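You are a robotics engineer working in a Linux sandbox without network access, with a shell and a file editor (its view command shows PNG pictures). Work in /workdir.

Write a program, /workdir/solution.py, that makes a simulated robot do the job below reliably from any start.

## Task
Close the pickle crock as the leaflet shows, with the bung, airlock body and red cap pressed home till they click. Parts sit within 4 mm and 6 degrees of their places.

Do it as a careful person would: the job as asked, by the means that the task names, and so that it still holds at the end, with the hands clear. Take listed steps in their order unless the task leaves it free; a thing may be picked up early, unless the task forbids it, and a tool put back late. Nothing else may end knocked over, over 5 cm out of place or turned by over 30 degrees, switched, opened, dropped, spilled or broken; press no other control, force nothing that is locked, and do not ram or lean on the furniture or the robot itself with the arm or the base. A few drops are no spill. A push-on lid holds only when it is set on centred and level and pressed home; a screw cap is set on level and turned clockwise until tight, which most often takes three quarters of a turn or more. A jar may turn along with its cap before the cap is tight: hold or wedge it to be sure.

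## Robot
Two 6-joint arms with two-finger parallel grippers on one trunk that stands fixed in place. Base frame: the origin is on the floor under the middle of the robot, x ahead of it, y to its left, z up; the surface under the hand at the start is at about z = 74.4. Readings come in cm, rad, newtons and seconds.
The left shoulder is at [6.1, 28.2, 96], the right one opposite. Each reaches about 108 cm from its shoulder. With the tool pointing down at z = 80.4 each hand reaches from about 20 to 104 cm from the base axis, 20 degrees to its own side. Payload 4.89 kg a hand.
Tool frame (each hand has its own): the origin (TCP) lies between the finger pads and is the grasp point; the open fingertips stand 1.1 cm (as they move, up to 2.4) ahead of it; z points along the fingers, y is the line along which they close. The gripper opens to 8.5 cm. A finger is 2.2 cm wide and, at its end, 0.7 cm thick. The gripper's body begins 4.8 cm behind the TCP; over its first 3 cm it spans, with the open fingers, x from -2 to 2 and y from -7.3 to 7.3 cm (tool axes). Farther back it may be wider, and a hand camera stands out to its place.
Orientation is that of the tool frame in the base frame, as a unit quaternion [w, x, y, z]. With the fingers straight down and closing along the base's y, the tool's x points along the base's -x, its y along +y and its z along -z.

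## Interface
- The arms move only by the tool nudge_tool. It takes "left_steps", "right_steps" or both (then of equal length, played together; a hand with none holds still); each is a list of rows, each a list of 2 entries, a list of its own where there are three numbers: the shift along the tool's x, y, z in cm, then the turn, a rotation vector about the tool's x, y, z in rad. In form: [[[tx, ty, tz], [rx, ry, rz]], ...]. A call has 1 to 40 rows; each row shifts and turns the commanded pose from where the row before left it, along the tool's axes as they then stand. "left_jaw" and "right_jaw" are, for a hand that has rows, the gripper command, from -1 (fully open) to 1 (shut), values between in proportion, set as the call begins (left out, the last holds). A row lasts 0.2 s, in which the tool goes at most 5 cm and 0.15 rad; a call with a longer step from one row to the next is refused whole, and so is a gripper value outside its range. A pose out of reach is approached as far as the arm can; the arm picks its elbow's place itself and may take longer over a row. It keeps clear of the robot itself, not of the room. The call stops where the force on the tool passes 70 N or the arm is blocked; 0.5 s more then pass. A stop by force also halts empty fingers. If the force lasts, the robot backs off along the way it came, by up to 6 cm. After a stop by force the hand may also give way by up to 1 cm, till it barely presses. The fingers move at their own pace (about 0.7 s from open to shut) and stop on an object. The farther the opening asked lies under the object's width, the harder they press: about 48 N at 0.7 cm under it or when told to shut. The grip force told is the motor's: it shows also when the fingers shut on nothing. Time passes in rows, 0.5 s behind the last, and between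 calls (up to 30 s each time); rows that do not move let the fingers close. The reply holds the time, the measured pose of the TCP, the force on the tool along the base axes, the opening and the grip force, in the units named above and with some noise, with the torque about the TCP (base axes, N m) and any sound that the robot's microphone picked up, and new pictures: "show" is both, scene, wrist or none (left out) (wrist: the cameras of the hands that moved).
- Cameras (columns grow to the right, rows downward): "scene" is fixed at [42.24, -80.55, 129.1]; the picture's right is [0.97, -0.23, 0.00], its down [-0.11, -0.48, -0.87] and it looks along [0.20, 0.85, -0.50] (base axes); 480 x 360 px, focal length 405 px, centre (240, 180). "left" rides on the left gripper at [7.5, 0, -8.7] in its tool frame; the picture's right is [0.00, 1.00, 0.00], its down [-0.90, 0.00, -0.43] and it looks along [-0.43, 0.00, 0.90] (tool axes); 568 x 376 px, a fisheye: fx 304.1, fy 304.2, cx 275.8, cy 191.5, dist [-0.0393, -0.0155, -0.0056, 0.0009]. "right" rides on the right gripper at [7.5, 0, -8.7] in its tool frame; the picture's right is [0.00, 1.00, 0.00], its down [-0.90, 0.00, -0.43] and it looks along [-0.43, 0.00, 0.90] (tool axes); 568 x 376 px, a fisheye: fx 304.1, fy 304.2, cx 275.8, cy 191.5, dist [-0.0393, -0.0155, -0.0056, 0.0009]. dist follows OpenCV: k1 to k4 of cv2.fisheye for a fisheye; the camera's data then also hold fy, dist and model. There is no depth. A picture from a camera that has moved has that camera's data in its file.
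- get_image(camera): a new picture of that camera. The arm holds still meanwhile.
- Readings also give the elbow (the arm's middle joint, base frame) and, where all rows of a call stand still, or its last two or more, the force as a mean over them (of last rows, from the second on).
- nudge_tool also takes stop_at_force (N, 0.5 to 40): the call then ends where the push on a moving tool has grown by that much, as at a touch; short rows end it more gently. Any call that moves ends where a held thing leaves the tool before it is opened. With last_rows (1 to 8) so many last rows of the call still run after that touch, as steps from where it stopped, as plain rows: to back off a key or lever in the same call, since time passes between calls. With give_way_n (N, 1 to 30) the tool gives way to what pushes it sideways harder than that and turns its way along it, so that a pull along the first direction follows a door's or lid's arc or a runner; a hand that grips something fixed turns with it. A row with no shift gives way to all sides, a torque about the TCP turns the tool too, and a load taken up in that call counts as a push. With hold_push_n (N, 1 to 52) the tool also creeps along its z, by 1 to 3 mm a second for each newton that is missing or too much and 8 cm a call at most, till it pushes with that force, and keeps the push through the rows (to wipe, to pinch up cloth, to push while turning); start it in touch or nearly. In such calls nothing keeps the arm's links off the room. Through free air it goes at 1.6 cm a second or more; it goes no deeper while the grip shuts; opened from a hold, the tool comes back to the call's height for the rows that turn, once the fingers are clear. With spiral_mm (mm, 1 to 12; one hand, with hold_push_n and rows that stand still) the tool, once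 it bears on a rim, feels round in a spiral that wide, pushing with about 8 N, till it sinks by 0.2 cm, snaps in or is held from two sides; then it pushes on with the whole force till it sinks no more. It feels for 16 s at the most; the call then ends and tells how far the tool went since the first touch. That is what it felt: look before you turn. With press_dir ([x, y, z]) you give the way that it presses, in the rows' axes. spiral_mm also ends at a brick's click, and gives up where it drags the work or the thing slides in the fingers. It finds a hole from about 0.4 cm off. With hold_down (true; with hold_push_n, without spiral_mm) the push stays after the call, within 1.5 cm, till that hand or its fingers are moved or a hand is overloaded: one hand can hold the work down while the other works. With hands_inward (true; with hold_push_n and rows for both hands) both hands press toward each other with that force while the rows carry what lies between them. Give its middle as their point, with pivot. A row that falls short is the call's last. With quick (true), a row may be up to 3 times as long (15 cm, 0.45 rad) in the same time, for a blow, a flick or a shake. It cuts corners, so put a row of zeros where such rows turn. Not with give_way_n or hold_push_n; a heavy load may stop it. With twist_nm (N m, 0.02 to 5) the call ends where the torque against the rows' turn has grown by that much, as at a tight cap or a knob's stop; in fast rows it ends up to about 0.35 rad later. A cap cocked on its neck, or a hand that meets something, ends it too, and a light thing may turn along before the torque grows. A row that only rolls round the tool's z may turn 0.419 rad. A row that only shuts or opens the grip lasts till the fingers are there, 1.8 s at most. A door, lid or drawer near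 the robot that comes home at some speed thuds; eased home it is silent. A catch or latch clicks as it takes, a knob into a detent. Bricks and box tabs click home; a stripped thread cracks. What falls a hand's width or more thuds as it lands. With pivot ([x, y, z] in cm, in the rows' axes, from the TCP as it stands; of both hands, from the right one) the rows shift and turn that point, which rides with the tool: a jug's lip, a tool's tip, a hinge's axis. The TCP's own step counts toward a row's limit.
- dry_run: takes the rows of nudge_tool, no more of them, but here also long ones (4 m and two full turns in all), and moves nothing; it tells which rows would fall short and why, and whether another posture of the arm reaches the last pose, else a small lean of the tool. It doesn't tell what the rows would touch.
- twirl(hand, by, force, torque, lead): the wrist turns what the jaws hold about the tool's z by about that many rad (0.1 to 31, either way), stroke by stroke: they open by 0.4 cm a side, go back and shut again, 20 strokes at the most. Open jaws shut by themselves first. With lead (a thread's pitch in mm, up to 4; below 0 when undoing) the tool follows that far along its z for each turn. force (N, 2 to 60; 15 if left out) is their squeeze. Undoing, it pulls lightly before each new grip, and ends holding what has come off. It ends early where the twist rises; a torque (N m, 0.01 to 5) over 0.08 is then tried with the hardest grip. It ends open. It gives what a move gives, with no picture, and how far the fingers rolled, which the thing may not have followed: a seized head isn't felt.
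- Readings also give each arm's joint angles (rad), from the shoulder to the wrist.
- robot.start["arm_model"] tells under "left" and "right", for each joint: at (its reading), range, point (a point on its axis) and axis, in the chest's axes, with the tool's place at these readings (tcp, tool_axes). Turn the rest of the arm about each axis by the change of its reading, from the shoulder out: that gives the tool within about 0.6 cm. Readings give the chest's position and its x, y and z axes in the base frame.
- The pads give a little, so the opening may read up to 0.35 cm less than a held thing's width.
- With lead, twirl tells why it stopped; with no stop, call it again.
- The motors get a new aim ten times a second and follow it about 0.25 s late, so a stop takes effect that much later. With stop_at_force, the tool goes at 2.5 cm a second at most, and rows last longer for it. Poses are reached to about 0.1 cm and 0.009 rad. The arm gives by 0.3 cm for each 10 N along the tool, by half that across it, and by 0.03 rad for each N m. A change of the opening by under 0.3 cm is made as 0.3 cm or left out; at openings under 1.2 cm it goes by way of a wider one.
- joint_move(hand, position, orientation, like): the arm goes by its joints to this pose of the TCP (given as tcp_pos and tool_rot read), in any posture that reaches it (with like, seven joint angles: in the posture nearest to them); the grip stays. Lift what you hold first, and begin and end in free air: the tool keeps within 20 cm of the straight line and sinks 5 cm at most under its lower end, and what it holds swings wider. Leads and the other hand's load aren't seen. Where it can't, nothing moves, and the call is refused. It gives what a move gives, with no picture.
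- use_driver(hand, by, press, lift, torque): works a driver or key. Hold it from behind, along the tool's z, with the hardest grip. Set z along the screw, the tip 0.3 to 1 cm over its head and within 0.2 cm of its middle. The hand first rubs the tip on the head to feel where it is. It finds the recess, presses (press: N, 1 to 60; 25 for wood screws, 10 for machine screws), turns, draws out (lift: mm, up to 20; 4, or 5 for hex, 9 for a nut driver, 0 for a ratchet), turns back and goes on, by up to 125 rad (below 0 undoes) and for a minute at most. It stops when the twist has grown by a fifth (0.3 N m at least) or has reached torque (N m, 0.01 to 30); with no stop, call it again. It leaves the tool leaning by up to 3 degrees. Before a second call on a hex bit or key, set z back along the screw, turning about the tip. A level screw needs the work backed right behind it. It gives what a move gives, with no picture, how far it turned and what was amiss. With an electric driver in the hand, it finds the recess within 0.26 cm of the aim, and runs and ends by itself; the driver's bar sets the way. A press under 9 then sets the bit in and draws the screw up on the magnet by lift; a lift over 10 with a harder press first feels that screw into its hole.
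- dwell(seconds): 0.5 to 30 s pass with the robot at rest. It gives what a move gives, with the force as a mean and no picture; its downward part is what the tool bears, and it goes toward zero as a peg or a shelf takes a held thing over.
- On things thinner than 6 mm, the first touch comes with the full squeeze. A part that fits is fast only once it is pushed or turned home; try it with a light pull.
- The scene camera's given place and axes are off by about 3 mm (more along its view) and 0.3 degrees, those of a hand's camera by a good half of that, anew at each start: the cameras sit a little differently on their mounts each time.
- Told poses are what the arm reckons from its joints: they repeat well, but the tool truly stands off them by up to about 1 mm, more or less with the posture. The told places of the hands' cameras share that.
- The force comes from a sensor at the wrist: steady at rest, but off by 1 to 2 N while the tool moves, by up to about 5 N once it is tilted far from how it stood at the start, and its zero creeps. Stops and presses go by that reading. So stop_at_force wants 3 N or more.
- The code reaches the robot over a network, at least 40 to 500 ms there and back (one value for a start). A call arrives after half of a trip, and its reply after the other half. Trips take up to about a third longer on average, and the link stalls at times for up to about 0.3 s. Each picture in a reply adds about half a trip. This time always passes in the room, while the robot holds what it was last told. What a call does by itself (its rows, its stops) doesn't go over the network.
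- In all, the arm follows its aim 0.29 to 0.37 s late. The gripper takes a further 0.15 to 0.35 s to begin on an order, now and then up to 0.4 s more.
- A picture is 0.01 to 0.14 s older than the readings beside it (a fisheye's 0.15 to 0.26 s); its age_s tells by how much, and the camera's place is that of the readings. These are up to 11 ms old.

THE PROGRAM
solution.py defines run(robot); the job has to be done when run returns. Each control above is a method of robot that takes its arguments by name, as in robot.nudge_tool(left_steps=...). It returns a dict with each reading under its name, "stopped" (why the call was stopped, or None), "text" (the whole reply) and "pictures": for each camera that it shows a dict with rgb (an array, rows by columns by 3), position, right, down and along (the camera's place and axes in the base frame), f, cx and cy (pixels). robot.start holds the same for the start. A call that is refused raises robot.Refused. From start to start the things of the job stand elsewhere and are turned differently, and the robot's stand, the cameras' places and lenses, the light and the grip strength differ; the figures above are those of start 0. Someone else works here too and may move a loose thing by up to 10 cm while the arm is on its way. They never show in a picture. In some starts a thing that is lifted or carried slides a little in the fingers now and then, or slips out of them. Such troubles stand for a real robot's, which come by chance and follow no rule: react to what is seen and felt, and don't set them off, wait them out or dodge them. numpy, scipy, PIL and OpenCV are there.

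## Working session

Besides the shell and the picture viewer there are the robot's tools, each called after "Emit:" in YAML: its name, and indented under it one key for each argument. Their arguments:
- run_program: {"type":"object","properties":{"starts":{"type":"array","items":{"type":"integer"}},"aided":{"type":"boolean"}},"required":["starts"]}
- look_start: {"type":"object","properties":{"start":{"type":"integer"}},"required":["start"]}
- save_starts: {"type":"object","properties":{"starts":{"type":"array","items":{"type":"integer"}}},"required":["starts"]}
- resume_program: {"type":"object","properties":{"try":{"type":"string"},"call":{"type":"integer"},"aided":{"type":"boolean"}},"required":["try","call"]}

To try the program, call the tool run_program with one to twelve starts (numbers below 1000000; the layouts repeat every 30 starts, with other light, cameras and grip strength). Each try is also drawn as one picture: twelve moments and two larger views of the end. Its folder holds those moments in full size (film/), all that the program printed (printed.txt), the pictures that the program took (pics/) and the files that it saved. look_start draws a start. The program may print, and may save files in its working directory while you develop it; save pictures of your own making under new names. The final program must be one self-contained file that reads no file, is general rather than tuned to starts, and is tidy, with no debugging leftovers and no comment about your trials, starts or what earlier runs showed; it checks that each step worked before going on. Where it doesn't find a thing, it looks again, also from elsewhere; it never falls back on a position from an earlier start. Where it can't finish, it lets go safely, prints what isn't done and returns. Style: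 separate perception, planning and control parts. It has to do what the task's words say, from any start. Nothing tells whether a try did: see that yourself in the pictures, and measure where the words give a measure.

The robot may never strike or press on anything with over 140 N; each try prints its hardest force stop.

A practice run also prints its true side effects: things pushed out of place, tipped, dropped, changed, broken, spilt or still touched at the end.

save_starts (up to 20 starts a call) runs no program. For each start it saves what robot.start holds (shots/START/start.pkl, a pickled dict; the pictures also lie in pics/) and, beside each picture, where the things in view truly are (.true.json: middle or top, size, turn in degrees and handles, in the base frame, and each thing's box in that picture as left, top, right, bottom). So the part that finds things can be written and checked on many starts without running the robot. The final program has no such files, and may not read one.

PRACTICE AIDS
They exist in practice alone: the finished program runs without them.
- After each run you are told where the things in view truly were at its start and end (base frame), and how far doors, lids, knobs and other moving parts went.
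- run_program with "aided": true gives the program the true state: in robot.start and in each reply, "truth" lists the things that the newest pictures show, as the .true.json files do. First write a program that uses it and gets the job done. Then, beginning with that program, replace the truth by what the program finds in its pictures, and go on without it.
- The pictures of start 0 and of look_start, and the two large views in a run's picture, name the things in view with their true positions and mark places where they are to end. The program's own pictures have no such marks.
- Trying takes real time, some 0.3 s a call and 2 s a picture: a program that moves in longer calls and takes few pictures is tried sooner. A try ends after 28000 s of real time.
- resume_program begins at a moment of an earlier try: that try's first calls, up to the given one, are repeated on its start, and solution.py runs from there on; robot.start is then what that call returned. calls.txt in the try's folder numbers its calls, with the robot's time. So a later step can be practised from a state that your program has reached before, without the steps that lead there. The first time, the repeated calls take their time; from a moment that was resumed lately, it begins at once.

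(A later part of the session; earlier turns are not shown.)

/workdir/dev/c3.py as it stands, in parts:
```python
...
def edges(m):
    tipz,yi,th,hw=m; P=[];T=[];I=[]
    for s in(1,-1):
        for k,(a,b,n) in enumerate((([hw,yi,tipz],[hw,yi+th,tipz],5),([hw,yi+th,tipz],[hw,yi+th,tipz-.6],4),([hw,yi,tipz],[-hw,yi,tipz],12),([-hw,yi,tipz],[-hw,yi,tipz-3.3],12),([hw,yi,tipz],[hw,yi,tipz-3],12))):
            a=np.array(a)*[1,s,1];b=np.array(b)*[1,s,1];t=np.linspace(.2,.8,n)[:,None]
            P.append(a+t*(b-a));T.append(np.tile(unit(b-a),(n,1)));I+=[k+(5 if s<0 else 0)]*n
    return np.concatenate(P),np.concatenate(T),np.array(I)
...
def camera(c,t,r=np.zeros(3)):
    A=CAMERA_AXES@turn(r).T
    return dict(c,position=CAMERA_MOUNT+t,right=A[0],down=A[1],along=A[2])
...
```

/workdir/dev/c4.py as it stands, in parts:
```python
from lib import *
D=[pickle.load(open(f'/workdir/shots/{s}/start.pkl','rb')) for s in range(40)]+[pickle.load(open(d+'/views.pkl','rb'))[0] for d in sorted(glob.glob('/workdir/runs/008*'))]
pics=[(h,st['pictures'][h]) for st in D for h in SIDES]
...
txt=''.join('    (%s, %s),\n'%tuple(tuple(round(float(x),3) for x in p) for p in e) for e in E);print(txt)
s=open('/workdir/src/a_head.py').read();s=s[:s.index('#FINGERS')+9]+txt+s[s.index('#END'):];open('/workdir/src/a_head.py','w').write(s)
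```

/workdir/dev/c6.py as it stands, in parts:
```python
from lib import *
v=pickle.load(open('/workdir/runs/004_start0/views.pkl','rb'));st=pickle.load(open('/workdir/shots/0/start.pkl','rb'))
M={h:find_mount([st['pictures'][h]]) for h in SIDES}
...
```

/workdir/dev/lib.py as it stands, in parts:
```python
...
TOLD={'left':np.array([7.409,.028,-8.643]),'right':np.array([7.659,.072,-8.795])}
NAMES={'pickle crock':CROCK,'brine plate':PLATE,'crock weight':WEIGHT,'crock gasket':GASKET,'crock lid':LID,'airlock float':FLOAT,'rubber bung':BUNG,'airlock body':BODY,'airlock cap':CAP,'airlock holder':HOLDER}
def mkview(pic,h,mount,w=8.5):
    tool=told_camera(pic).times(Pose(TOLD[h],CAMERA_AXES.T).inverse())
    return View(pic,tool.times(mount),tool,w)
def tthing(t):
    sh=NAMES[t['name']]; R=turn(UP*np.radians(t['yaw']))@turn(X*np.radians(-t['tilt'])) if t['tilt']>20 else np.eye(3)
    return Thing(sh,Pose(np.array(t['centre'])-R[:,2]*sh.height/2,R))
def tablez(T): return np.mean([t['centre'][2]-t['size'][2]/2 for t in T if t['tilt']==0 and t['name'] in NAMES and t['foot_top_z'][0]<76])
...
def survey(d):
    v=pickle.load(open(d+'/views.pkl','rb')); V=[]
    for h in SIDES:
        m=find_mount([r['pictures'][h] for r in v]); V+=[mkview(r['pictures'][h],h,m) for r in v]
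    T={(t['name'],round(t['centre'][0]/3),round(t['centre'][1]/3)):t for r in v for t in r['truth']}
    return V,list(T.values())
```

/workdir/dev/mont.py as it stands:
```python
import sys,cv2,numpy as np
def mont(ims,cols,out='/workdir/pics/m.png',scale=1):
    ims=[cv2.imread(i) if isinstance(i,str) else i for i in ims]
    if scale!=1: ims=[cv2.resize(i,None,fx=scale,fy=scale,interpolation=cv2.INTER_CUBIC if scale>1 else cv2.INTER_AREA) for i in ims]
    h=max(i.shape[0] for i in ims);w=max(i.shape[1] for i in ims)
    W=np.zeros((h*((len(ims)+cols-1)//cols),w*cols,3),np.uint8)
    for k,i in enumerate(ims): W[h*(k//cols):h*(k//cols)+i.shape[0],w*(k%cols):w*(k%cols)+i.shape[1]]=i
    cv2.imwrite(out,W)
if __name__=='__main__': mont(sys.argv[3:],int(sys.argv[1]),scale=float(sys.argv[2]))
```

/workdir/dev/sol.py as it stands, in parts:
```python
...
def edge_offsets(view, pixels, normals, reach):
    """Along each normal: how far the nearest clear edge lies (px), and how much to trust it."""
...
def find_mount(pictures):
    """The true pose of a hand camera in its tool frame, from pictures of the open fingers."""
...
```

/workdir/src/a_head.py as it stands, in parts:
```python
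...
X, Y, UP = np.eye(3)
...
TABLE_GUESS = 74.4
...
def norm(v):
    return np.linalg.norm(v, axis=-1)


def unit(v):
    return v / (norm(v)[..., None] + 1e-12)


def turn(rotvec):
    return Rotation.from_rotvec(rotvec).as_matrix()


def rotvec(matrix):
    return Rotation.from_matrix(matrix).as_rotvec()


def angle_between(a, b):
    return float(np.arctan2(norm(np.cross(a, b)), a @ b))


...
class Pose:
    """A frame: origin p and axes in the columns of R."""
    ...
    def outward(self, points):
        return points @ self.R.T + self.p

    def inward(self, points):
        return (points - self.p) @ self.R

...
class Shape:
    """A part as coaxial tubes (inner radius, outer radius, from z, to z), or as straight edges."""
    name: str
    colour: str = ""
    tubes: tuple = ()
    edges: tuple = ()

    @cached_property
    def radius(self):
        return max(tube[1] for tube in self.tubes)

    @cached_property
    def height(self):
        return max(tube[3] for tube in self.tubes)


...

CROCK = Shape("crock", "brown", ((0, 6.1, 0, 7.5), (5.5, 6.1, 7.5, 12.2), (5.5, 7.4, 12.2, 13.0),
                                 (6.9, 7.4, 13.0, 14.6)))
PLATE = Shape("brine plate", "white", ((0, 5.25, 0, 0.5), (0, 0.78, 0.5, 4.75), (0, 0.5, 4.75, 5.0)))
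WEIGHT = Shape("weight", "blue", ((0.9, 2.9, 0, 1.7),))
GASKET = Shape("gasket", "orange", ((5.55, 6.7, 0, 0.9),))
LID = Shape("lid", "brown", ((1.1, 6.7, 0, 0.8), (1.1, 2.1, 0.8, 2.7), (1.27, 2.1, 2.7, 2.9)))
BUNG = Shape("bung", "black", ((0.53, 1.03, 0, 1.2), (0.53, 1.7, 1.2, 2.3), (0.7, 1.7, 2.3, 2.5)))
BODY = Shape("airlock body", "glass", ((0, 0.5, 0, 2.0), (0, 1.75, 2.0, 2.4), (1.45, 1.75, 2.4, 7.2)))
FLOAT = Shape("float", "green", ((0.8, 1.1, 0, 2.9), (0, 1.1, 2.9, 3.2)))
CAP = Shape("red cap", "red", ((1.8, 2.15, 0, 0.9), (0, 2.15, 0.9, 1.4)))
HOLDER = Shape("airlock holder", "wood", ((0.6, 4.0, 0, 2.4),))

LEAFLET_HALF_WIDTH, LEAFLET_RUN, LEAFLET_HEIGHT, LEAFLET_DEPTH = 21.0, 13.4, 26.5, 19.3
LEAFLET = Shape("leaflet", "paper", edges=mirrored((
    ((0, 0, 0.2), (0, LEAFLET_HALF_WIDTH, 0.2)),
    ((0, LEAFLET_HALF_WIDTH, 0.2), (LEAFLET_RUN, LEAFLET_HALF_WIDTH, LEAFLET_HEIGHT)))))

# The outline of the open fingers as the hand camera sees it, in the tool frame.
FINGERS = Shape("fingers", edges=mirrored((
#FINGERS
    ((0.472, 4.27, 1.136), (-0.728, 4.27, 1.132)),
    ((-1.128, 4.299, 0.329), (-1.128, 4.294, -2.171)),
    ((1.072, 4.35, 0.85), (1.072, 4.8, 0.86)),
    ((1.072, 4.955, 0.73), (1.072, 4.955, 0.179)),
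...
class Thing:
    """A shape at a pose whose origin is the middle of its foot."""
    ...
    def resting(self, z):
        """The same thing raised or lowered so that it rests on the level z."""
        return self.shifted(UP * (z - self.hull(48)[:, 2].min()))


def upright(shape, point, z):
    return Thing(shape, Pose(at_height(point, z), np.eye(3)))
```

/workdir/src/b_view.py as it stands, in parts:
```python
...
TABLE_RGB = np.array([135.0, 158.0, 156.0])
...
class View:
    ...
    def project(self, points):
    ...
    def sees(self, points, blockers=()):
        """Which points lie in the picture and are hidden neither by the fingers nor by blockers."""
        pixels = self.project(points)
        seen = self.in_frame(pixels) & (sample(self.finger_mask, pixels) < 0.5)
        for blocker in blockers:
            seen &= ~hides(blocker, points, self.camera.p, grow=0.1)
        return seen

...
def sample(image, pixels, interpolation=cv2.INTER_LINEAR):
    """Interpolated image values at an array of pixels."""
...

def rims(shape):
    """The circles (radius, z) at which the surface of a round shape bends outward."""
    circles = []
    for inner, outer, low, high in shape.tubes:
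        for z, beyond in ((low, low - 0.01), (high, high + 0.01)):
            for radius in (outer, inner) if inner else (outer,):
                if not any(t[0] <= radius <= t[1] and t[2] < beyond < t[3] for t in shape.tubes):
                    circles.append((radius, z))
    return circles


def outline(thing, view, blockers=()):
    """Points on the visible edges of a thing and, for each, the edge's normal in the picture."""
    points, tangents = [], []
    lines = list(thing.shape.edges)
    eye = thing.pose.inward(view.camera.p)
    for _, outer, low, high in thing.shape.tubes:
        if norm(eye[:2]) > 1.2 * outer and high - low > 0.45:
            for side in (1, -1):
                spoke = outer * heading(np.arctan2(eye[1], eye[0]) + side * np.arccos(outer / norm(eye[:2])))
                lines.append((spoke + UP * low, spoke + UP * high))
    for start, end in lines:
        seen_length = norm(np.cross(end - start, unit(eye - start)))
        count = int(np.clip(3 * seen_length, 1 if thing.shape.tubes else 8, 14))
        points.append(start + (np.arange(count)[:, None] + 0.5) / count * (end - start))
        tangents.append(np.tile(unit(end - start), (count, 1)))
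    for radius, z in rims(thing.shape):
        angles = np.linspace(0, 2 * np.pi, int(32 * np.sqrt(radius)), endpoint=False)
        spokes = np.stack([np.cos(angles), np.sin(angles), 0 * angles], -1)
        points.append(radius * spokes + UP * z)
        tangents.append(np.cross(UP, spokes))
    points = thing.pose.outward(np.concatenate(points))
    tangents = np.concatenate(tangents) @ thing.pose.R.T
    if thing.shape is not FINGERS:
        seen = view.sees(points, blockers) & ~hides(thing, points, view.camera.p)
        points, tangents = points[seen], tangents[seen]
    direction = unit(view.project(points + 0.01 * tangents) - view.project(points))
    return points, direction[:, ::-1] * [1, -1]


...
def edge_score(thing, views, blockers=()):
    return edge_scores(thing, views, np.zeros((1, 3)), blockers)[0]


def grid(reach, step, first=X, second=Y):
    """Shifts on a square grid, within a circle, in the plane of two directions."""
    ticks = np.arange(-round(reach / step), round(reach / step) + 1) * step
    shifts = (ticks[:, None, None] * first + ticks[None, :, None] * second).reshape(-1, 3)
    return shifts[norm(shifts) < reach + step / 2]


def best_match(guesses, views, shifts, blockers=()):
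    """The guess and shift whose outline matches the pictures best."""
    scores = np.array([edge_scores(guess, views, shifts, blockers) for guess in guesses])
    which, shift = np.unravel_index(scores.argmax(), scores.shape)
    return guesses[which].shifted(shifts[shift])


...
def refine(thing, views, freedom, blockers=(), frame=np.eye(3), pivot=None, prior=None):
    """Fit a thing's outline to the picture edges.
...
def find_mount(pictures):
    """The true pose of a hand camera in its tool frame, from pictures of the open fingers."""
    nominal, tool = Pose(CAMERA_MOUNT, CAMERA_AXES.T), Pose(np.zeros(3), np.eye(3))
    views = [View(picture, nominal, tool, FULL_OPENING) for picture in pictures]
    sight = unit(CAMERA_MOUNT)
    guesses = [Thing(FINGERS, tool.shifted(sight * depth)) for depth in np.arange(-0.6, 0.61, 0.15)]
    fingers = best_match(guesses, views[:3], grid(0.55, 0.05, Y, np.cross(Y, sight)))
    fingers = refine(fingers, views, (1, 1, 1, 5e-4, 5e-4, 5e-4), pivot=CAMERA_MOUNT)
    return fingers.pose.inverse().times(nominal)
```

View /workdir/pics/m.png

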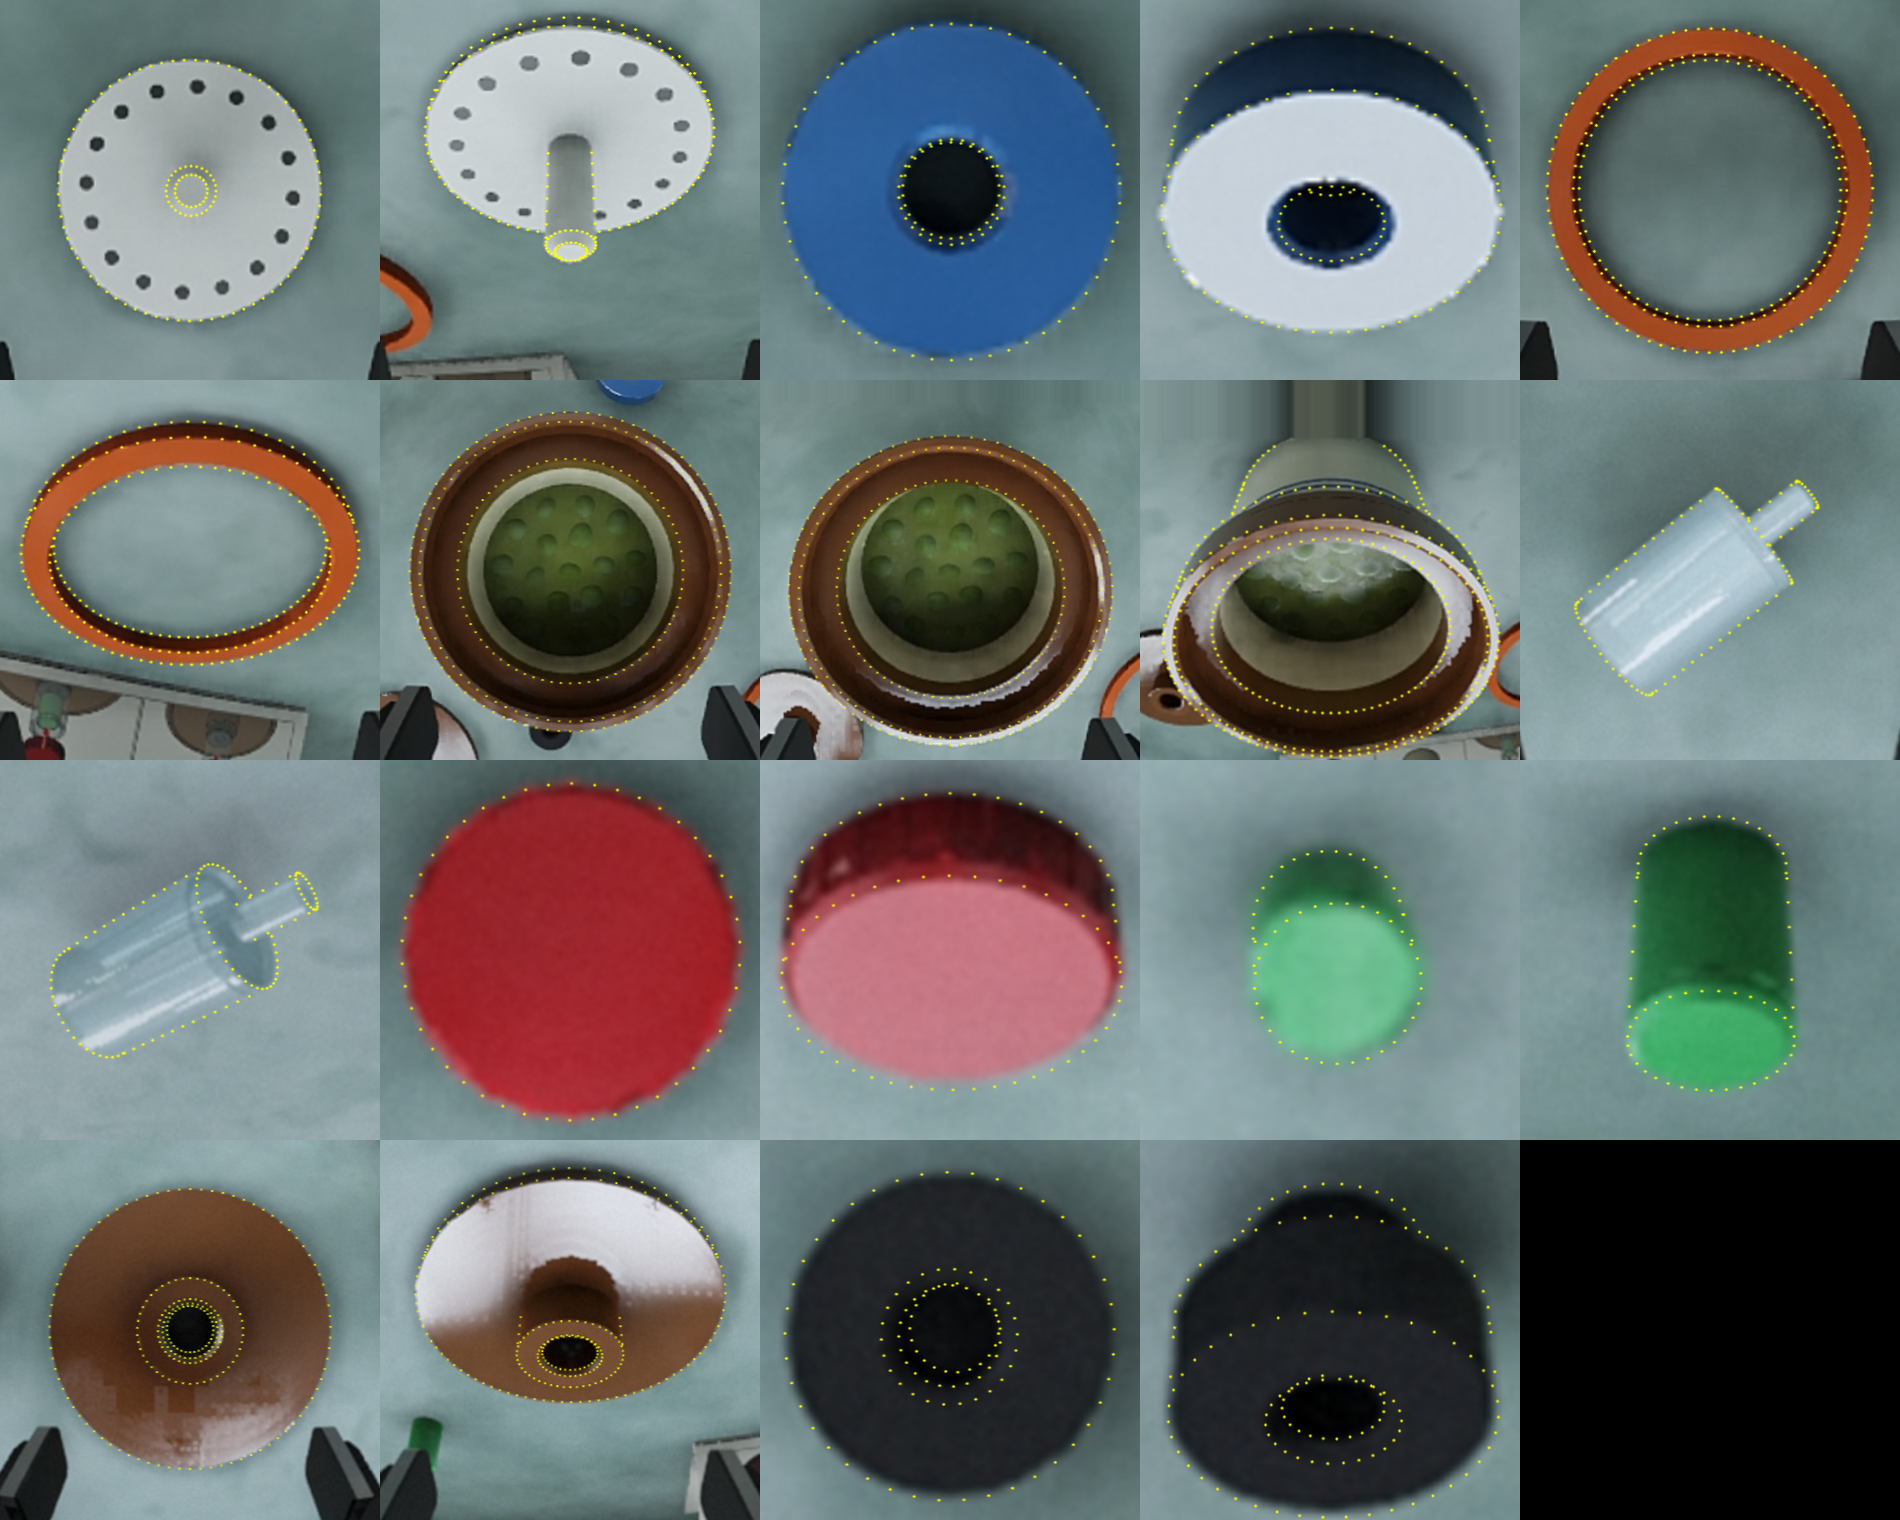

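```bash
cd /workdir; python3 - <<'E'
s=open('src/a_head.py').read()
a=s.index('CROCK = Shape');b=s.index('LEAFLET_HALF_WIDTH, ')
s=s[:a]+'''CROCK = Shape("crock", "brown",
              ((0, 6.1, 0, 7.5), (5.5, 6.1, 7.5, 12.2), (5.7, 7.4, 12.2, 13.0), (7.05, 7.4, 13.0, 14.6)),
              ((6.1, 0), (5.5, 7.55), (5.5, 11.6), (7.4, 12.2), (7.05, 14.6), (7.4, 14.6)))
PLATE = Shape("brine plate", "white", ((0, 5.25, 0, 0.4), (0, 0.78, 0.4, 4.7), (0, 0.5, 4.7, 5.0)),
              ((5.25, 0.4), (0.78, 4.7), (0.5, 5.0)))
WEIGHT = Shape("weight", "blue", ((1.1, 2.9, 0, 0.2), (0.88, 2.9, 0.2, 1.5), (1.1, 2.9, 1.5, 1.7)),
               ((2.9, 0), (2.9, 1.7), (0.88, 1.5), (1.1, 1.7)))
GASKET = Shape("gasket", "orange", ((5.55, 6.7, 0, 0.9),), ((5.55, 0), (6.7, 0), (5.55, 0.9), (6.7, 0.9)))
LID = Shape("lid", "brown", ((1.08, 6.7, 0, 0.7), (1.08, 2.1, 0.7, 2.7), (1.25, 2.1, 2.7, 2.9)),
            ((6.7, 0.1), (6.7, 0.7), (1.08, 2.7), (1.25, 2.9), (2.1, 2.9)))
BUNG = Shape("bung", "black", ((0.52, 0.88, 0, 0.15), (0.52, 1.02, 0.15, 1.2), (0.52, 1.7, 1.2, 2.3),
                               (0.7, 1.7, 2.3, 2.5)),
             ((0.88, 0), (1.7, 1.2), (1.7, 2.5), (0.52, 2.3)))
BODY = Shape("airlock body", "glass", ((0, 0.4, 0, 0.12), (0, 0.5, 0.12, 2.0), (0, 1.75, 2.0, 2.4),
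                                       (1.45, 1.75, 2.4, 7.2)),
             ((0.4, 0), (1.75, 2.0), (1.45, 7.2), (1.75, 7.15)))
FLOAT = Shape("float", "green", ((0.8, 1.1, 0, 3.1), (0, 1.0, 3.1, 3.2)),
              ((0.8, 0), (1.08, 0), (1.05, 3.15)))
CAP = Shape("red cap", "red", ((1.8, 2.14, 0, 1.25), (0, 2.0, 1.25, 1.4)),
            ((1.8, 0), (2.14, 0), (2.14, 1.25), (2.0, 1.4)))
HOLDER = Shape("airlock holder", "wood", ((0, 5.0, 0, 2.4),))

'''+s[b:]
s=s.replace('''    """A part as coaxial tubes (inner radius, outer radius, from z, to z), or as straight edges."""
''','''    """A round part: its bulk as coaxial tubes (inner radius, outer radius, from z, to z) and the
    circles (radius, z) that show as edges. Other shapes have only straight edges."""
''').replace("    edges: tuple = ()\n","    rims: tuple = ()\n    edges: tuple = ()\n")
open('src/a_head.py','w').write(s)
s=open('src/b_view.py').read()
a=s.index('def rims(');b=s.index('def outline(')
s=s[:a]+s[b:]
s=s.replace('rims(thing.shape)','thing.shape.rims').replace('np.arange(-0.6, 0.61, 0.15)','np.arange(-0.75, 0.76, 0.15)').replace('grid(0.55, 0.05','grid(0.65, 0.05')
open('src/b_view.py','w').write(s)
E
cat > src/c_find.py <<'E'


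def ramp(value, zero, one):
    return np.clip((value - zero) / (one - zero), 0, 1)


def likeness(colour, rgb):
    """How much (0 to 1) balanced picture values look like a named colour."""
    r, g, b = np.moveaxis(np.log((rgb + 10) / (TABLE_RGB + 10).astype(np.float32)), -1, 0)
    if colour == "blue":
        return ramp(b - g, 0.1, 0.28) * ramp(b - r, 0.05, 0.35)
    if colour == "green":
        return ramp(g - r, 0.12, 0.35) * ramp(g - b, 0.08, 0.25)
    if colour == "red":
        return ramp(r - g, 0.3, 0.6) * ramp(b - g, -0.18, -0.04)
    if colour == "orange":
        return ramp(r - g, 0.35, 0.65) * ramp(g - b, 0.05, 0.25)
    if colour == "brown":
        return ramp(r - g, 0.2, 0.45) * ramp(g - b, -0.06, 0.08)
    if colour == "wood":
        return ramp(g - b, 0.12, 0.25) * ramp(r - g, 0.55, 0.4) * ramp(g, -0.35, -0.1)
    if colour == "black":
        return ramp(np.maximum(np.maximum(r, g), b), -0.45, -0.8)
    if colour == "white":
        return ramp(np.minimum(r - 0.12, b), -0.02, 0.2) * ramp(r - g, 0.04, 0.11)
    if colour == "paper":
        return ramp(r - g, 0.04, 0.12)
    return ramp(abs(r - g), 0.26, 0.16) * ramp(abs(b - g), 0.2, 0.12) * ramp(g, -0.9, -0.6)


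def resting_ways(shape, point, table):
    """The ways a part can rest at a place on the table: the usual ones and those after a fall."""
    standing = upright(shape, point, table)

    def leaning(lean, yaws):
        return [standing.turned(turn(UP * yaw) @ turn(Y * lean)).resting(table) for yaw in yaws]

    around = np.radians(np.arange(0, 360, 10))
    if shape is BODY:
        return leaning(np.pi / 2, around), leaning(np.pi, [0])
    if shape is FLOAT:
        return [standing], leaning(np.pi, [0]) + leaning(np.pi / 2, around)
    if shape is BUNG:
        return [standing], leaning(np.pi, [0]) + leaning(np.pi / 2, around) + leaning(1.0, around)
    if shape in (CAP, LID):
        return [standing], leaning(np.pi, [0])
    return [standing], []


class TableMap:
    """Several views laid over each other on a level grid, to search the worktop for things."""

    CELL = 0.4
    XS, YS = np.arange(26, 122, CELL), np.arange(-78, 82, CELL)

    def __init__(self, views, table, blockers=()):
        self.views, self.table, self.blockers = views, table, blockers
        self.cells = np.stack([*np.meshgrid(self.XS, self.YS, indexing="ij"),
                               np.full((len(self.XS), len(self.YS)), table)], -1)
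        self.levels = {}

    def layers(self, height):
        """Each view's colours and weights on the grid, at a height over the table."""
        if height not in self.levels:
            points = self.cells + UP * height
            self.levels[height] = []
            for view in self.views:
                ray = view.camera.p - points
                weight = view.sees(points, self.blockers) * unit(ray)[..., 2] * 40 / np.maximum(norm(ray), 30)
                self.levels[height].append((sample(view.colours, view.project(points)), weight))
        return self.levels[height]

    def evidence(self, colour, height):
        total, weights = 0, 0.05
        for rgb, weight in self.layers(height):
            total = total + weight * (self.sheen(rgb) if colour == "glass" else likeness(colour, rgb))
            weights = weights + weight
        return (total / weights).astype(np.float32)

    @staticmethod
    def sheen(rgb):
        """Clear plastic shows as a patch a little lighter and bluer than the worktop round it."""
        ground = cv2.medianBlur(np.clip(rgb * 0.8, 0, 255).astype(np.uint8), 27) / 0.8
        r, g, b = np.moveaxis(np.log((rgb + 10) / (ground + 10)), -1, 0)
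        return (ramp(b + 2 * (b - g), 0.04, 0.3) * ramp(abs(r - g), 0.16, 0.08) * ramp(b - g, 0.25, 0.15)
                * ramp(b - g, -0.01, 0.02))

    def disc_mean(self, values, inner, outer):
        ticks = np.arange(-int(outer / self.CELL), int(outer / self.CELL) + 1) * self.CELL
        radius = np.hypot(*np.meshgrid(ticks, ticks))
        kernel = ((radius >= inner) & (radius <= outer)).astype(np.float32)
        return cv2.filter2D(values, -1, kernel / kernel.sum(), borderType=cv2.BORDER_CONSTANT)

    def candidates(self, shape, others, count=4):
        """Places where the shape's colour stands out from the worktop, best first, with a rating."""
        height = 14.0 if shape is CROCK else 1.3
        radius = {BODY: 2.2, HOLDER: 3.8, FLOAT: 1.3}.get(shape, shape.radius)
        colour = self.evidence(shape.colour, height)
        rating = self.disc_mean(colour, 5.5 if shape in (CROCK, GASKET) else 0, radius)
        rating -= self.disc_mean(colour, radius + 1.2, radius + 2.6)
        if shape is GASKET:
            rating -= self.disc_mean(colour, 0, 4.5)
        rating *= self.disc_mean(self.evidence("worktop", height), radius + 1.2, radius + 3.5)
        for other in others:
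            rating[footprint_gap(other, self.cells) < 0.6 * radius] = 0
        peaks = np.argwhere((rating == ndimage.maximum_filter(rating, 11)) & (rating > 0.04))
        peaks = sorted(map(tuple, peaks), key=lambda cell: -rating[cell])[:count]
        return [(self.cells[cell], rating[cell]) for cell in peaks if rating[cell] > 0.3 * rating[peaks[0]]]

    def find(self, shape, others=()):
        """The best match of a round part that is none of the others, or None."""
        best, best_rating = None, 0
        for point, rating in self.candidates(shape, others):
            thing, score = self.fit_at(shape, point)
            if score > least_score(shape) and score * np.sqrt(rating) > best_rating:
                best, best_rating = thing, score * np.sqrt(rating)
        return best

    def fit_at(self, shape, point):
        views = [view for view in self.views if view.sees(point + UP * [[1], [shape.height]], self.blockers).any()]
        views = sorted(views, key=lambda view: norm(view.camera.p - point))[:5]
        fits = []
        for guesses, favour in zip(resting_ways(shape, point, self.table), (1.0, 0.9)):
            if guesses:
                thing = best_match(guesses, views, grid(max(1.5, 0.35 * shape.radius), 0.2), self.blockers)
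                thing = refine(thing, views, (1, 1, 0, 0, 0, 0.2), self.blockers)
                fits.append((thing, favour * edge_score(thing, views, self.blockers)))
        return max(fits, key=lambda fit: fit[1])

    def find_crock(self):
        """The crock with its height left free, which also tells the level of the table."""
        fits = []
        for point, _ in self.candidates(CROCK, (), 3):
            guesses = [upright(CROCK, point, self.table + rise) for rise in np.arange(-2.0, 1.7, 0.4)]
            views = sorted(self.views, key=lambda view: norm(view.camera.p + 15 * X - point))[:5]
            crock = refine(best_match(guesses, views, grid(2.0, 0.25)), self.views, (1, 1, 1, 0, 0, 0))
            fits.append((crock, edge_score(crock, self.views)))
        crock, score = max(fits, key=lambda fit: fit[1], default=(None, 0))
        return crock if score > least_score(CROCK) else None

    def find_holder(self, others):
        places = [point for point, rating in self.candidates(HOLDER, others, 1) if rating > 0.15]
        return upright(HOLDER, places[0], self.table) if places else None

    def find_leaflet(self):
        """The leaflet, found by its lower edge: a wide strip of paper with worktop before and beside it."""
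        paper = self.evidence("paper", 1.3)
        ticks = np.arange(-70, 71) * self.CELL
        offsets = np.stack([*np.meshgrid(ticks, ticks, indexing="ij"), np.zeros((141, 141))], -1)
        guesses = []
        for yaw in np.radians(np.arange(-36, 37, 2)):
            ahead, aside, _ = np.moveaxis(offsets @ turn(UP * yaw), -1, 0)
            within, strip = abs(aside) < LEAFLET_HALF_WIDTH, (ahead > 0) & (ahead < 6)
            zones = (strip & within, (ahead < 0) & (ahead > -4) & within, strip & ~within & (abs(aside) < 26))
            kernel = sum(share * zone / zone.sum() for share, zone in zip((1, -0.6, -0.4), zones))
            rating = cv2.filter2D(paper, -1, kernel.astype(np.float32), borderType=cv2.BORDER_REPLICATE)
            cell = np.unravel_index(rating.argmax(), rating.shape)
            guesses.append((rating[cell], Thing(LEAFLET, Pose(self.cells[cell], turn(UP * yaw)))))
        rating, leaflet = max(guesses, key=lambda guess: guess[0])
        if rating < 0.2:
            return None
        turned = [leaflet.turned(turn(UP * yaw)) for yaw in np.radians(np.arange(-3, 3.1, 1))]
        return refine(best_match(turned, self.views, grid(2.4, 0.3), self.blockers), self.views,
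                      (1, 1, 0, 0, 0, 0.1), self.blockers)


def least_score(shape):
    """The least share of a shape's outline that has to show for it to count as seen."""
    return 0.09 if shape is BODY else 0.2


def footprint_gap(thing, points):
    """How far points lie, seen from above, outside the ground that a thing covers."""
    if thing.shape is LEAFLET:
        ahead, aside, _ = np.moveaxis(thing.pose.inward(points), -1, 0)
        return np.maximum(-ahead, abs(aside) - LEAFLET_HALF_WIDTH)
    reach = max(thing.shape.radius, np.sin(thing.lean) * thing.shape.height / 2)
    return norm((points - thing.middle)[..., :2]) - reach
E
cat > dev/t1.py <<'E'
from lib import *
ims=[]
for d in sorted(glob.glob('/workdir/runs/008*'))[int(sys.argv[1])::2]:
    V,T=survey(d); z=tablez(T); things=[tthing(t) for t in T if t['name'] in NAMES]
    t0=time.time();c=TableMap(V,TABLE_GUESS).find_crock();t1=time.time()
    M=TableMap(V,c.pose.p[2],[c]); lf=M.find_leaflet(); found=[c,lf]
    s=f'{d[-2:]} dz {c.pose.p[2]-z:.2f} leaf {lf.pose.outward(X*9.65)[:2].round(1)} {np.degrees(rotvec(lf.pose.R)[2]):.0f} {edge_score(lf,V,[c]):.2f} '+str([(t['centre'][:2],t['yaw']+90) for t in T if 'leaf' in t['name']])+'\n  '
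    for sh in (GASKET,LID,PLATE,WEIGHT,WEIGHT,HOLDER,CAP,FLOAT,BUNG,BODY):
        cands=M.candidates(sh,found)
        f=M.find(sh,found) if sh is not HOLDER else M.find_holder(found)
        if f is None: s+=f' {sh.name} NONE';continue
        found.append(f); tt=min([t for t in things if t.shape is sh],key=lambda t:norm(t.middle-f.middle),default=f)
        s+=f' {sh.name[-4:]} {norm(tt.middle-f.middle):.1f}'+(f'/{np.degrees(angle_between(tt.pose.axis,f.pose.axis)):.0f}d' if f.lean>.1 else '')+'('+','.join(f'{r*100:.0f}' for p,r in cands)+')'
    print(s,f'{t1-t0:.1f} {time.time()-t1:.1f}')
E
cd dev; export OMP_NUM_THREADS=1; python3 t1.py 0 > /tmp/a & sleep 1; python3 t1.py 1 >/tmp/b; wait; cat /tmp/a /tmp/b
```

```text
60 dz -0.37 leaf [98.7 21.2] 12 0.30 [([98.8, 21.1], 12.0)]
   sket 0.4(71) lid 0.3(36) late 0.4(60) ight 0.3(93,90) ight 0.4(90) lder 0.4(37)  cap 0.4(82) loat 0.5(74) bung 0.3(85,32) body 0.3/0d(33,14,14,14) 0.9 7.2
62 dz -0.33 leaf [ 99.1 -16.7] -8 0.33 [([98.5, -16.6], -8.0)]
   sket 0.5(77) lid 0.4(43) late 0.3(75) ight 0.4(94,93) ight 0.5(93) lder 0.4(70)  cap 0.3(91) loat 0.3(80) bung 0.4(92,31,29,28) body 0.5/0d(47,30,26,25) 1.4 8.9
65 dz -0.34 leaf [108.6  12.9] 6 0.33 [([108.6, 12.8], 6.0)]
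   sket 0.4(58) lid 0.4(22,8) late 0.3(44) ight 0.4(76,64) ight 0.4(64) airlock holder NONE  cap 0.4(73) loat 0.3(68) bung 0.4(90,28) body 57.6/35d(20,20,12,11) 1.1 7.4
72 dz -0.26 leaf [107.5 -18.7] -13 0.30 [([106.8, -18.5], -13.0)]
   sket 0.3(72) lid 0.4(47) late 0.3(42) ight 0.4(76,59) ight 0.3(59) lder 0.3(50)  cap 0.3(93) loat 0.3(79) bung 0.3(88,33,28,28) body 0.3/1d(66,23) 1.4 7.1
82 dz -0.15 leaf [109.4  28.7] 14 0.34 []
   sket 0.2(61) lid 0.2(34) late 0.2(41) ight 0.2(59,52) ight 0.2(52) lder 0.2(24)  cap 0.2(92) loat 0.2(75) bung 0.2(86,29,28) body 2.0/179d(25,18,15,12) 0.9 7.3
84 dz -0.38 leaf [118.8   7.3] 6 0.33 []
   sket 0.4(63) lid 0.5(57) late 0.4(44) ight 0.4(70,61) ight 0.4(70) lder 0.5(39)  cap 0.4(78) loat 0.4(69) bung 0.5/57d(70,27,22) body 0.4/1d(68,25) 1.3 4.9
61 dz -0.26 leaf [112.3  32. ] 14 0.34 []
   sket 0.3(63) lid 0.4(50) late 0.3(59) ight 0.3(86,71) ight 0.3(71) lder 0.6(29)  cap 0.3(76) loat 0.3(70) bung 0.3(84,27) body 0.3/1d(25,15,14,14) 0.9 6.4
63 dz -0.20 leaf [112.7   5.1] -1 0.46 []
   sket 0.3(72) lid 0.3(31,11) late 0.2(79) ight 0.2(80,72) ight 0.3(72) lder 0.3(45)  cap 0.2(95) loat 0.2(77) bung 0.2(87,33,31) body 0.2/4d(25,18,17,13) 1.0 7.8
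70 dz -0.24 leaf [113.7  27.3] 10 0.32 []
   sket 0.3(76) lid 0.3(31) late 0.3(83) ight 0.3(91,62) ight 0.3(62) lder 0.7(57)  cap 0.3(93) loat 0.4(77) bung 0.2(90) body 0.3/1d(18,13,11,11) 1.0 7.0
73 dz -0.20 leaf [104.7  -0.2] -11 0.31 [([104.6, -0.2], -12.0)]
   sket 0.2(74) lid 0.2(45) late 0.2(77) ight 0.2(86,68) ight 0.2(86) lder 0.3(63)  cap 0.2(86) loat 0.2(69) bung 0.3(79,26,25,24) body 0.2/1d(40,34,21,19) 1.0 7.7
83 dz -0.13 leaf [106.6  -8.3] -8 0.34 [([106.4, -8.1], -7.0)]
   sket 0.2(71) lid 0.2(35) late 0.1(80) ight 0.2(93,70) ight 0.2(70) lder 0.2(66)  cap 0.2(88) loat 0.1(81) bung 0.2(93,37,36,36) body 0.2/0d(54,27,19,17) 1.7 7.7
87 dz -0.22 leaf [110.2  11.3] 4 0.33 []
   sket 0.3(69) lid 0.3(43) late 0.2(59) ight 0.2(76,51) ight 0.3(51) lder 0.6(31)  cap 0.2(92) loat 0.2(81) bung 0.3(88) body 52.6/40d(17,17,16,16) 0.9 5.6
```

```bash
cd /workdir/dev; cat > fitrims.py <<'E'
from lib import *
def fitrims(shape,cases,free=(1,1,0,0,0,0),its=3):
    # cases: (thing, views, blockers)
    rims=np.array(shape.rims,float)
    for it in range(its):
        A=[[] for _ in rims]; dz=[]
        for t,V,b in cases:
            object.__setattr__(shape,'rims',tuple(map(tuple,rims))); t2=refine(t,V,free,b); dz.append(t2.pose.p-t.pose.p); t=t2
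            for k,rim in enumerate(rims):
                object.__setattr__(shape,'rims',(tuple(rim),))
                for v in V:
                    P,n=outline(t,v,b); L=t.pose.inward(P); m=(abs(L[:,2]-rim[1])<1e-4)&(abs(norm(L[:,:2])-rim[0])<1e-4)
                    if m.sum()<3: continue
                    P,n,L=P[m],n[m],L[m]; px=v.project(P); o,w=edge_offsets(v,px,n,2.5)
                    J=[((v.project(P+1e-3*d)-px)*n).sum(1)/1e-3 for d in (unit(L*[1,1,0])@t.pose.R.T,t.pose.axis)]
                    A[k].append(np.stack([*J,o,w],1))
        out=[]
        for k,a in enumerate(A):
            if not a: continue
            a=np.concatenate(a); d=np.zeros(2)
            for s in (2,1,.7,.5,.5,.5,.5):
                w=a[:,3]/(1+((a[:,2]-a[:,:2]@d)/s)**2); d=np.linalg.solve(a[:,:2].T*w@a[:,:2]+np.eye(2)*300,a[:,:2].T*w@a[:,2])
            rims[k]+=d; out.append(f'({rims[k][0]:.2f},{rims[k][1]:.2f}) n{len(a)} w{w.mean():.2f}')
    object.__setattr__(shape,'rims',tuple(map(tuple,rims)))
    print(shape.name,'|'.join(out),np.mean(dz,0))
if __name__=='__main__':
    v=pickle.load(open('/workdir/runs/004_start0/views.pkl','rb'));st=pickle.load(open('/workdir/shots/0/start.pkl','rb'))
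    m=find_mount([st['pictures']['left']])
    r0=CROCK.rims
    fitrims(CROCK,[(upright(CROCK,[63.62,4.46],74.38),[mkview(p,'left',m) for p in v['pickle crock']],())],its=5)
    object.__setattr__(CROCK,'rims',r0)
    C=[];ims=[]
    for d in sorted(glob.glob('/workdir/runs/008*')):
        V,T=survey(d); z=tablez(T); c=[tthing(t) for t in T if t['name']=='pickle crock'][0].resting(z-.08); C.append((c,V,()))
        if d[-2:] in('65','82','87'):
            b=[tthing(t) for t in T if t['name']=='airlock body'][0]
            for w in sorted(V,key=lambda v:norm(v.camera.p-b.middle))[:8]: ims.append(cv2.resize(cv2.getRectSubPix(w.picture['rgb'][...,::-1].copy(),(80,80),tuple(w.project(b.middle))),None,fx=3,fy=3,interpolation=cv2.INTER_CUBIC))
    fitrims(CROCK,C); mont(ims,8)
E
python3 fitrims.py
```

```text
crock (6.13,0.02) n18 w0.48|(5.37,7.53) n187 w0.78|(5.40,11.44) n198 w0.79|(6.97,14.66) n252 w0.63|(7.35,14.69) n258 w0.69 [0.015 0.004 0.   ]
crock (6.20,0.37) n4033 w0.45|(5.35,7.50) n2454 w0.55|(5.39,11.44) n3383 w0.56|(6.86,14.56) n6010 w0.44|(7.38,14.55) n3980 w0.53 [-0.041 -0.011  0.   ]
```

View /workdir/pics/m.png

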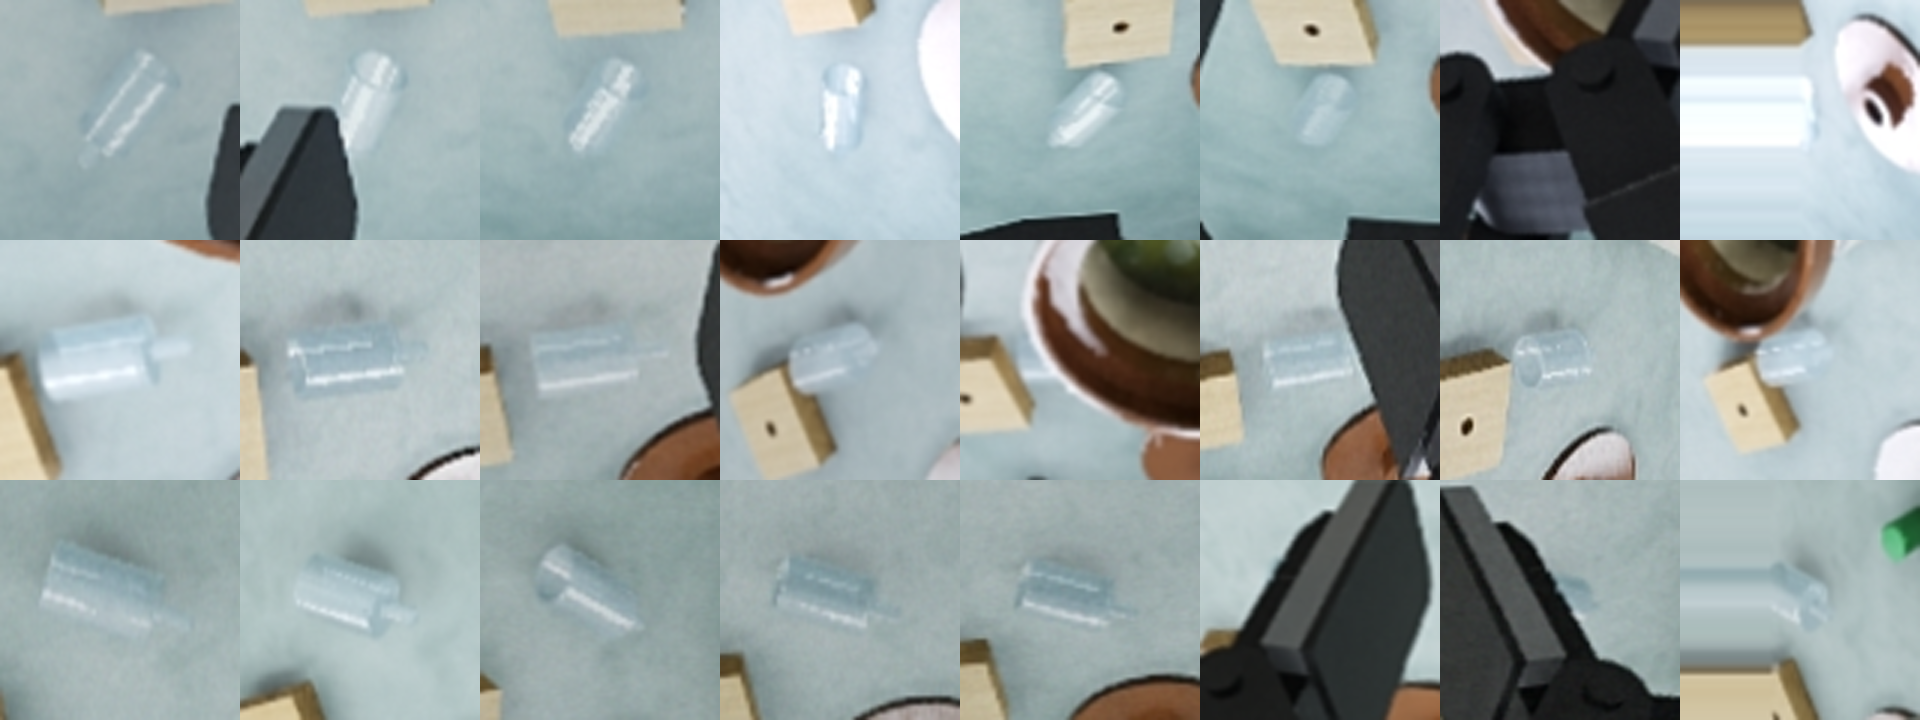

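```bash
cd /workdir; python3 - <<'E'
s=open('src/a_head.py').read()
a=s.index('CROCK = Shape');b=s.index('PLATE = ')
s=s[:a]+'''CROCK = Shape("crock", "brown",
              ((0, 6.2, 0, 7.5), (5.4, 6.2, 7.5, 12.2), (5.6, 7.38, 12.2, 13.0), (6.95, 7.38, 13.0, 14.6)),
              ((6.2, 0.2), (5.38, 7.5), (5.4, 11.45), (6.95, 14.6), (7.38, 14.6)))
'''+s[b:]
open('src/a_head.py','w').write(s)
E
cd dev; cat > t2.py <<'E'
from lib import *
ims=[];maps=[]
for d in sorted(glob.glob('/workdir/runs/008*')):
    if d[-2:] not in('65','82','87','70'): continue
    V,T=survey(d); z=tablez(T); c=[tthing(t) for t in T if t['name']=='pickle crock'][0]
    b=[tthing(t) for t in T if t['name']=='airlock body'][0]
    for w in sorted(V,key=lambda v:norm(v.camera.p-b.middle))[:4]:
        L=np.log(w.colours+10); bl=cv2.getRectSubPix(L[...,2]-L[...,1],(80,80),tuple(w.project(b.middle)))
        ims.append(cv2.cvtColor(cv2.resize(((bl-np.median(bl))*1800+100).clip(0,255).astype(np.uint8),(100,100)),cv2.COLOR_GRAY2BGR))
    M=TableMap(V,z,[c]); e=M.evidence('glass',1.3);wt=M.evidence('worktop',1.3)
    tot=0;W=.05
    for rgb,w in M.layers(1.3):
        L=np.log(rgb+10); bl=((L[...,2]-L[...,1])*600+128).clip(0,255).astype(np.uint8); bl=(bl.astype(float)-cv2.medianBlur(bl,27))/600
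        tot=tot+w*ramp(bl,.005,.035)*ramp(bl,.2,.12)*likeness('worktop',rgb);W=W+w
    maps+=[cv2.cvtColor((m[::-1,::-1]*255).astype(np.uint8),cv2.COLOR_GRAY2BGR) for m in (e,tot/W,wt)]
    maps.append(np.vstack([np.hstack(ims[-4:-2]),np.hstack(ims[-2:])]))
mont(maps,4)
E
python3 t2.py
```

```text
(no output)
```

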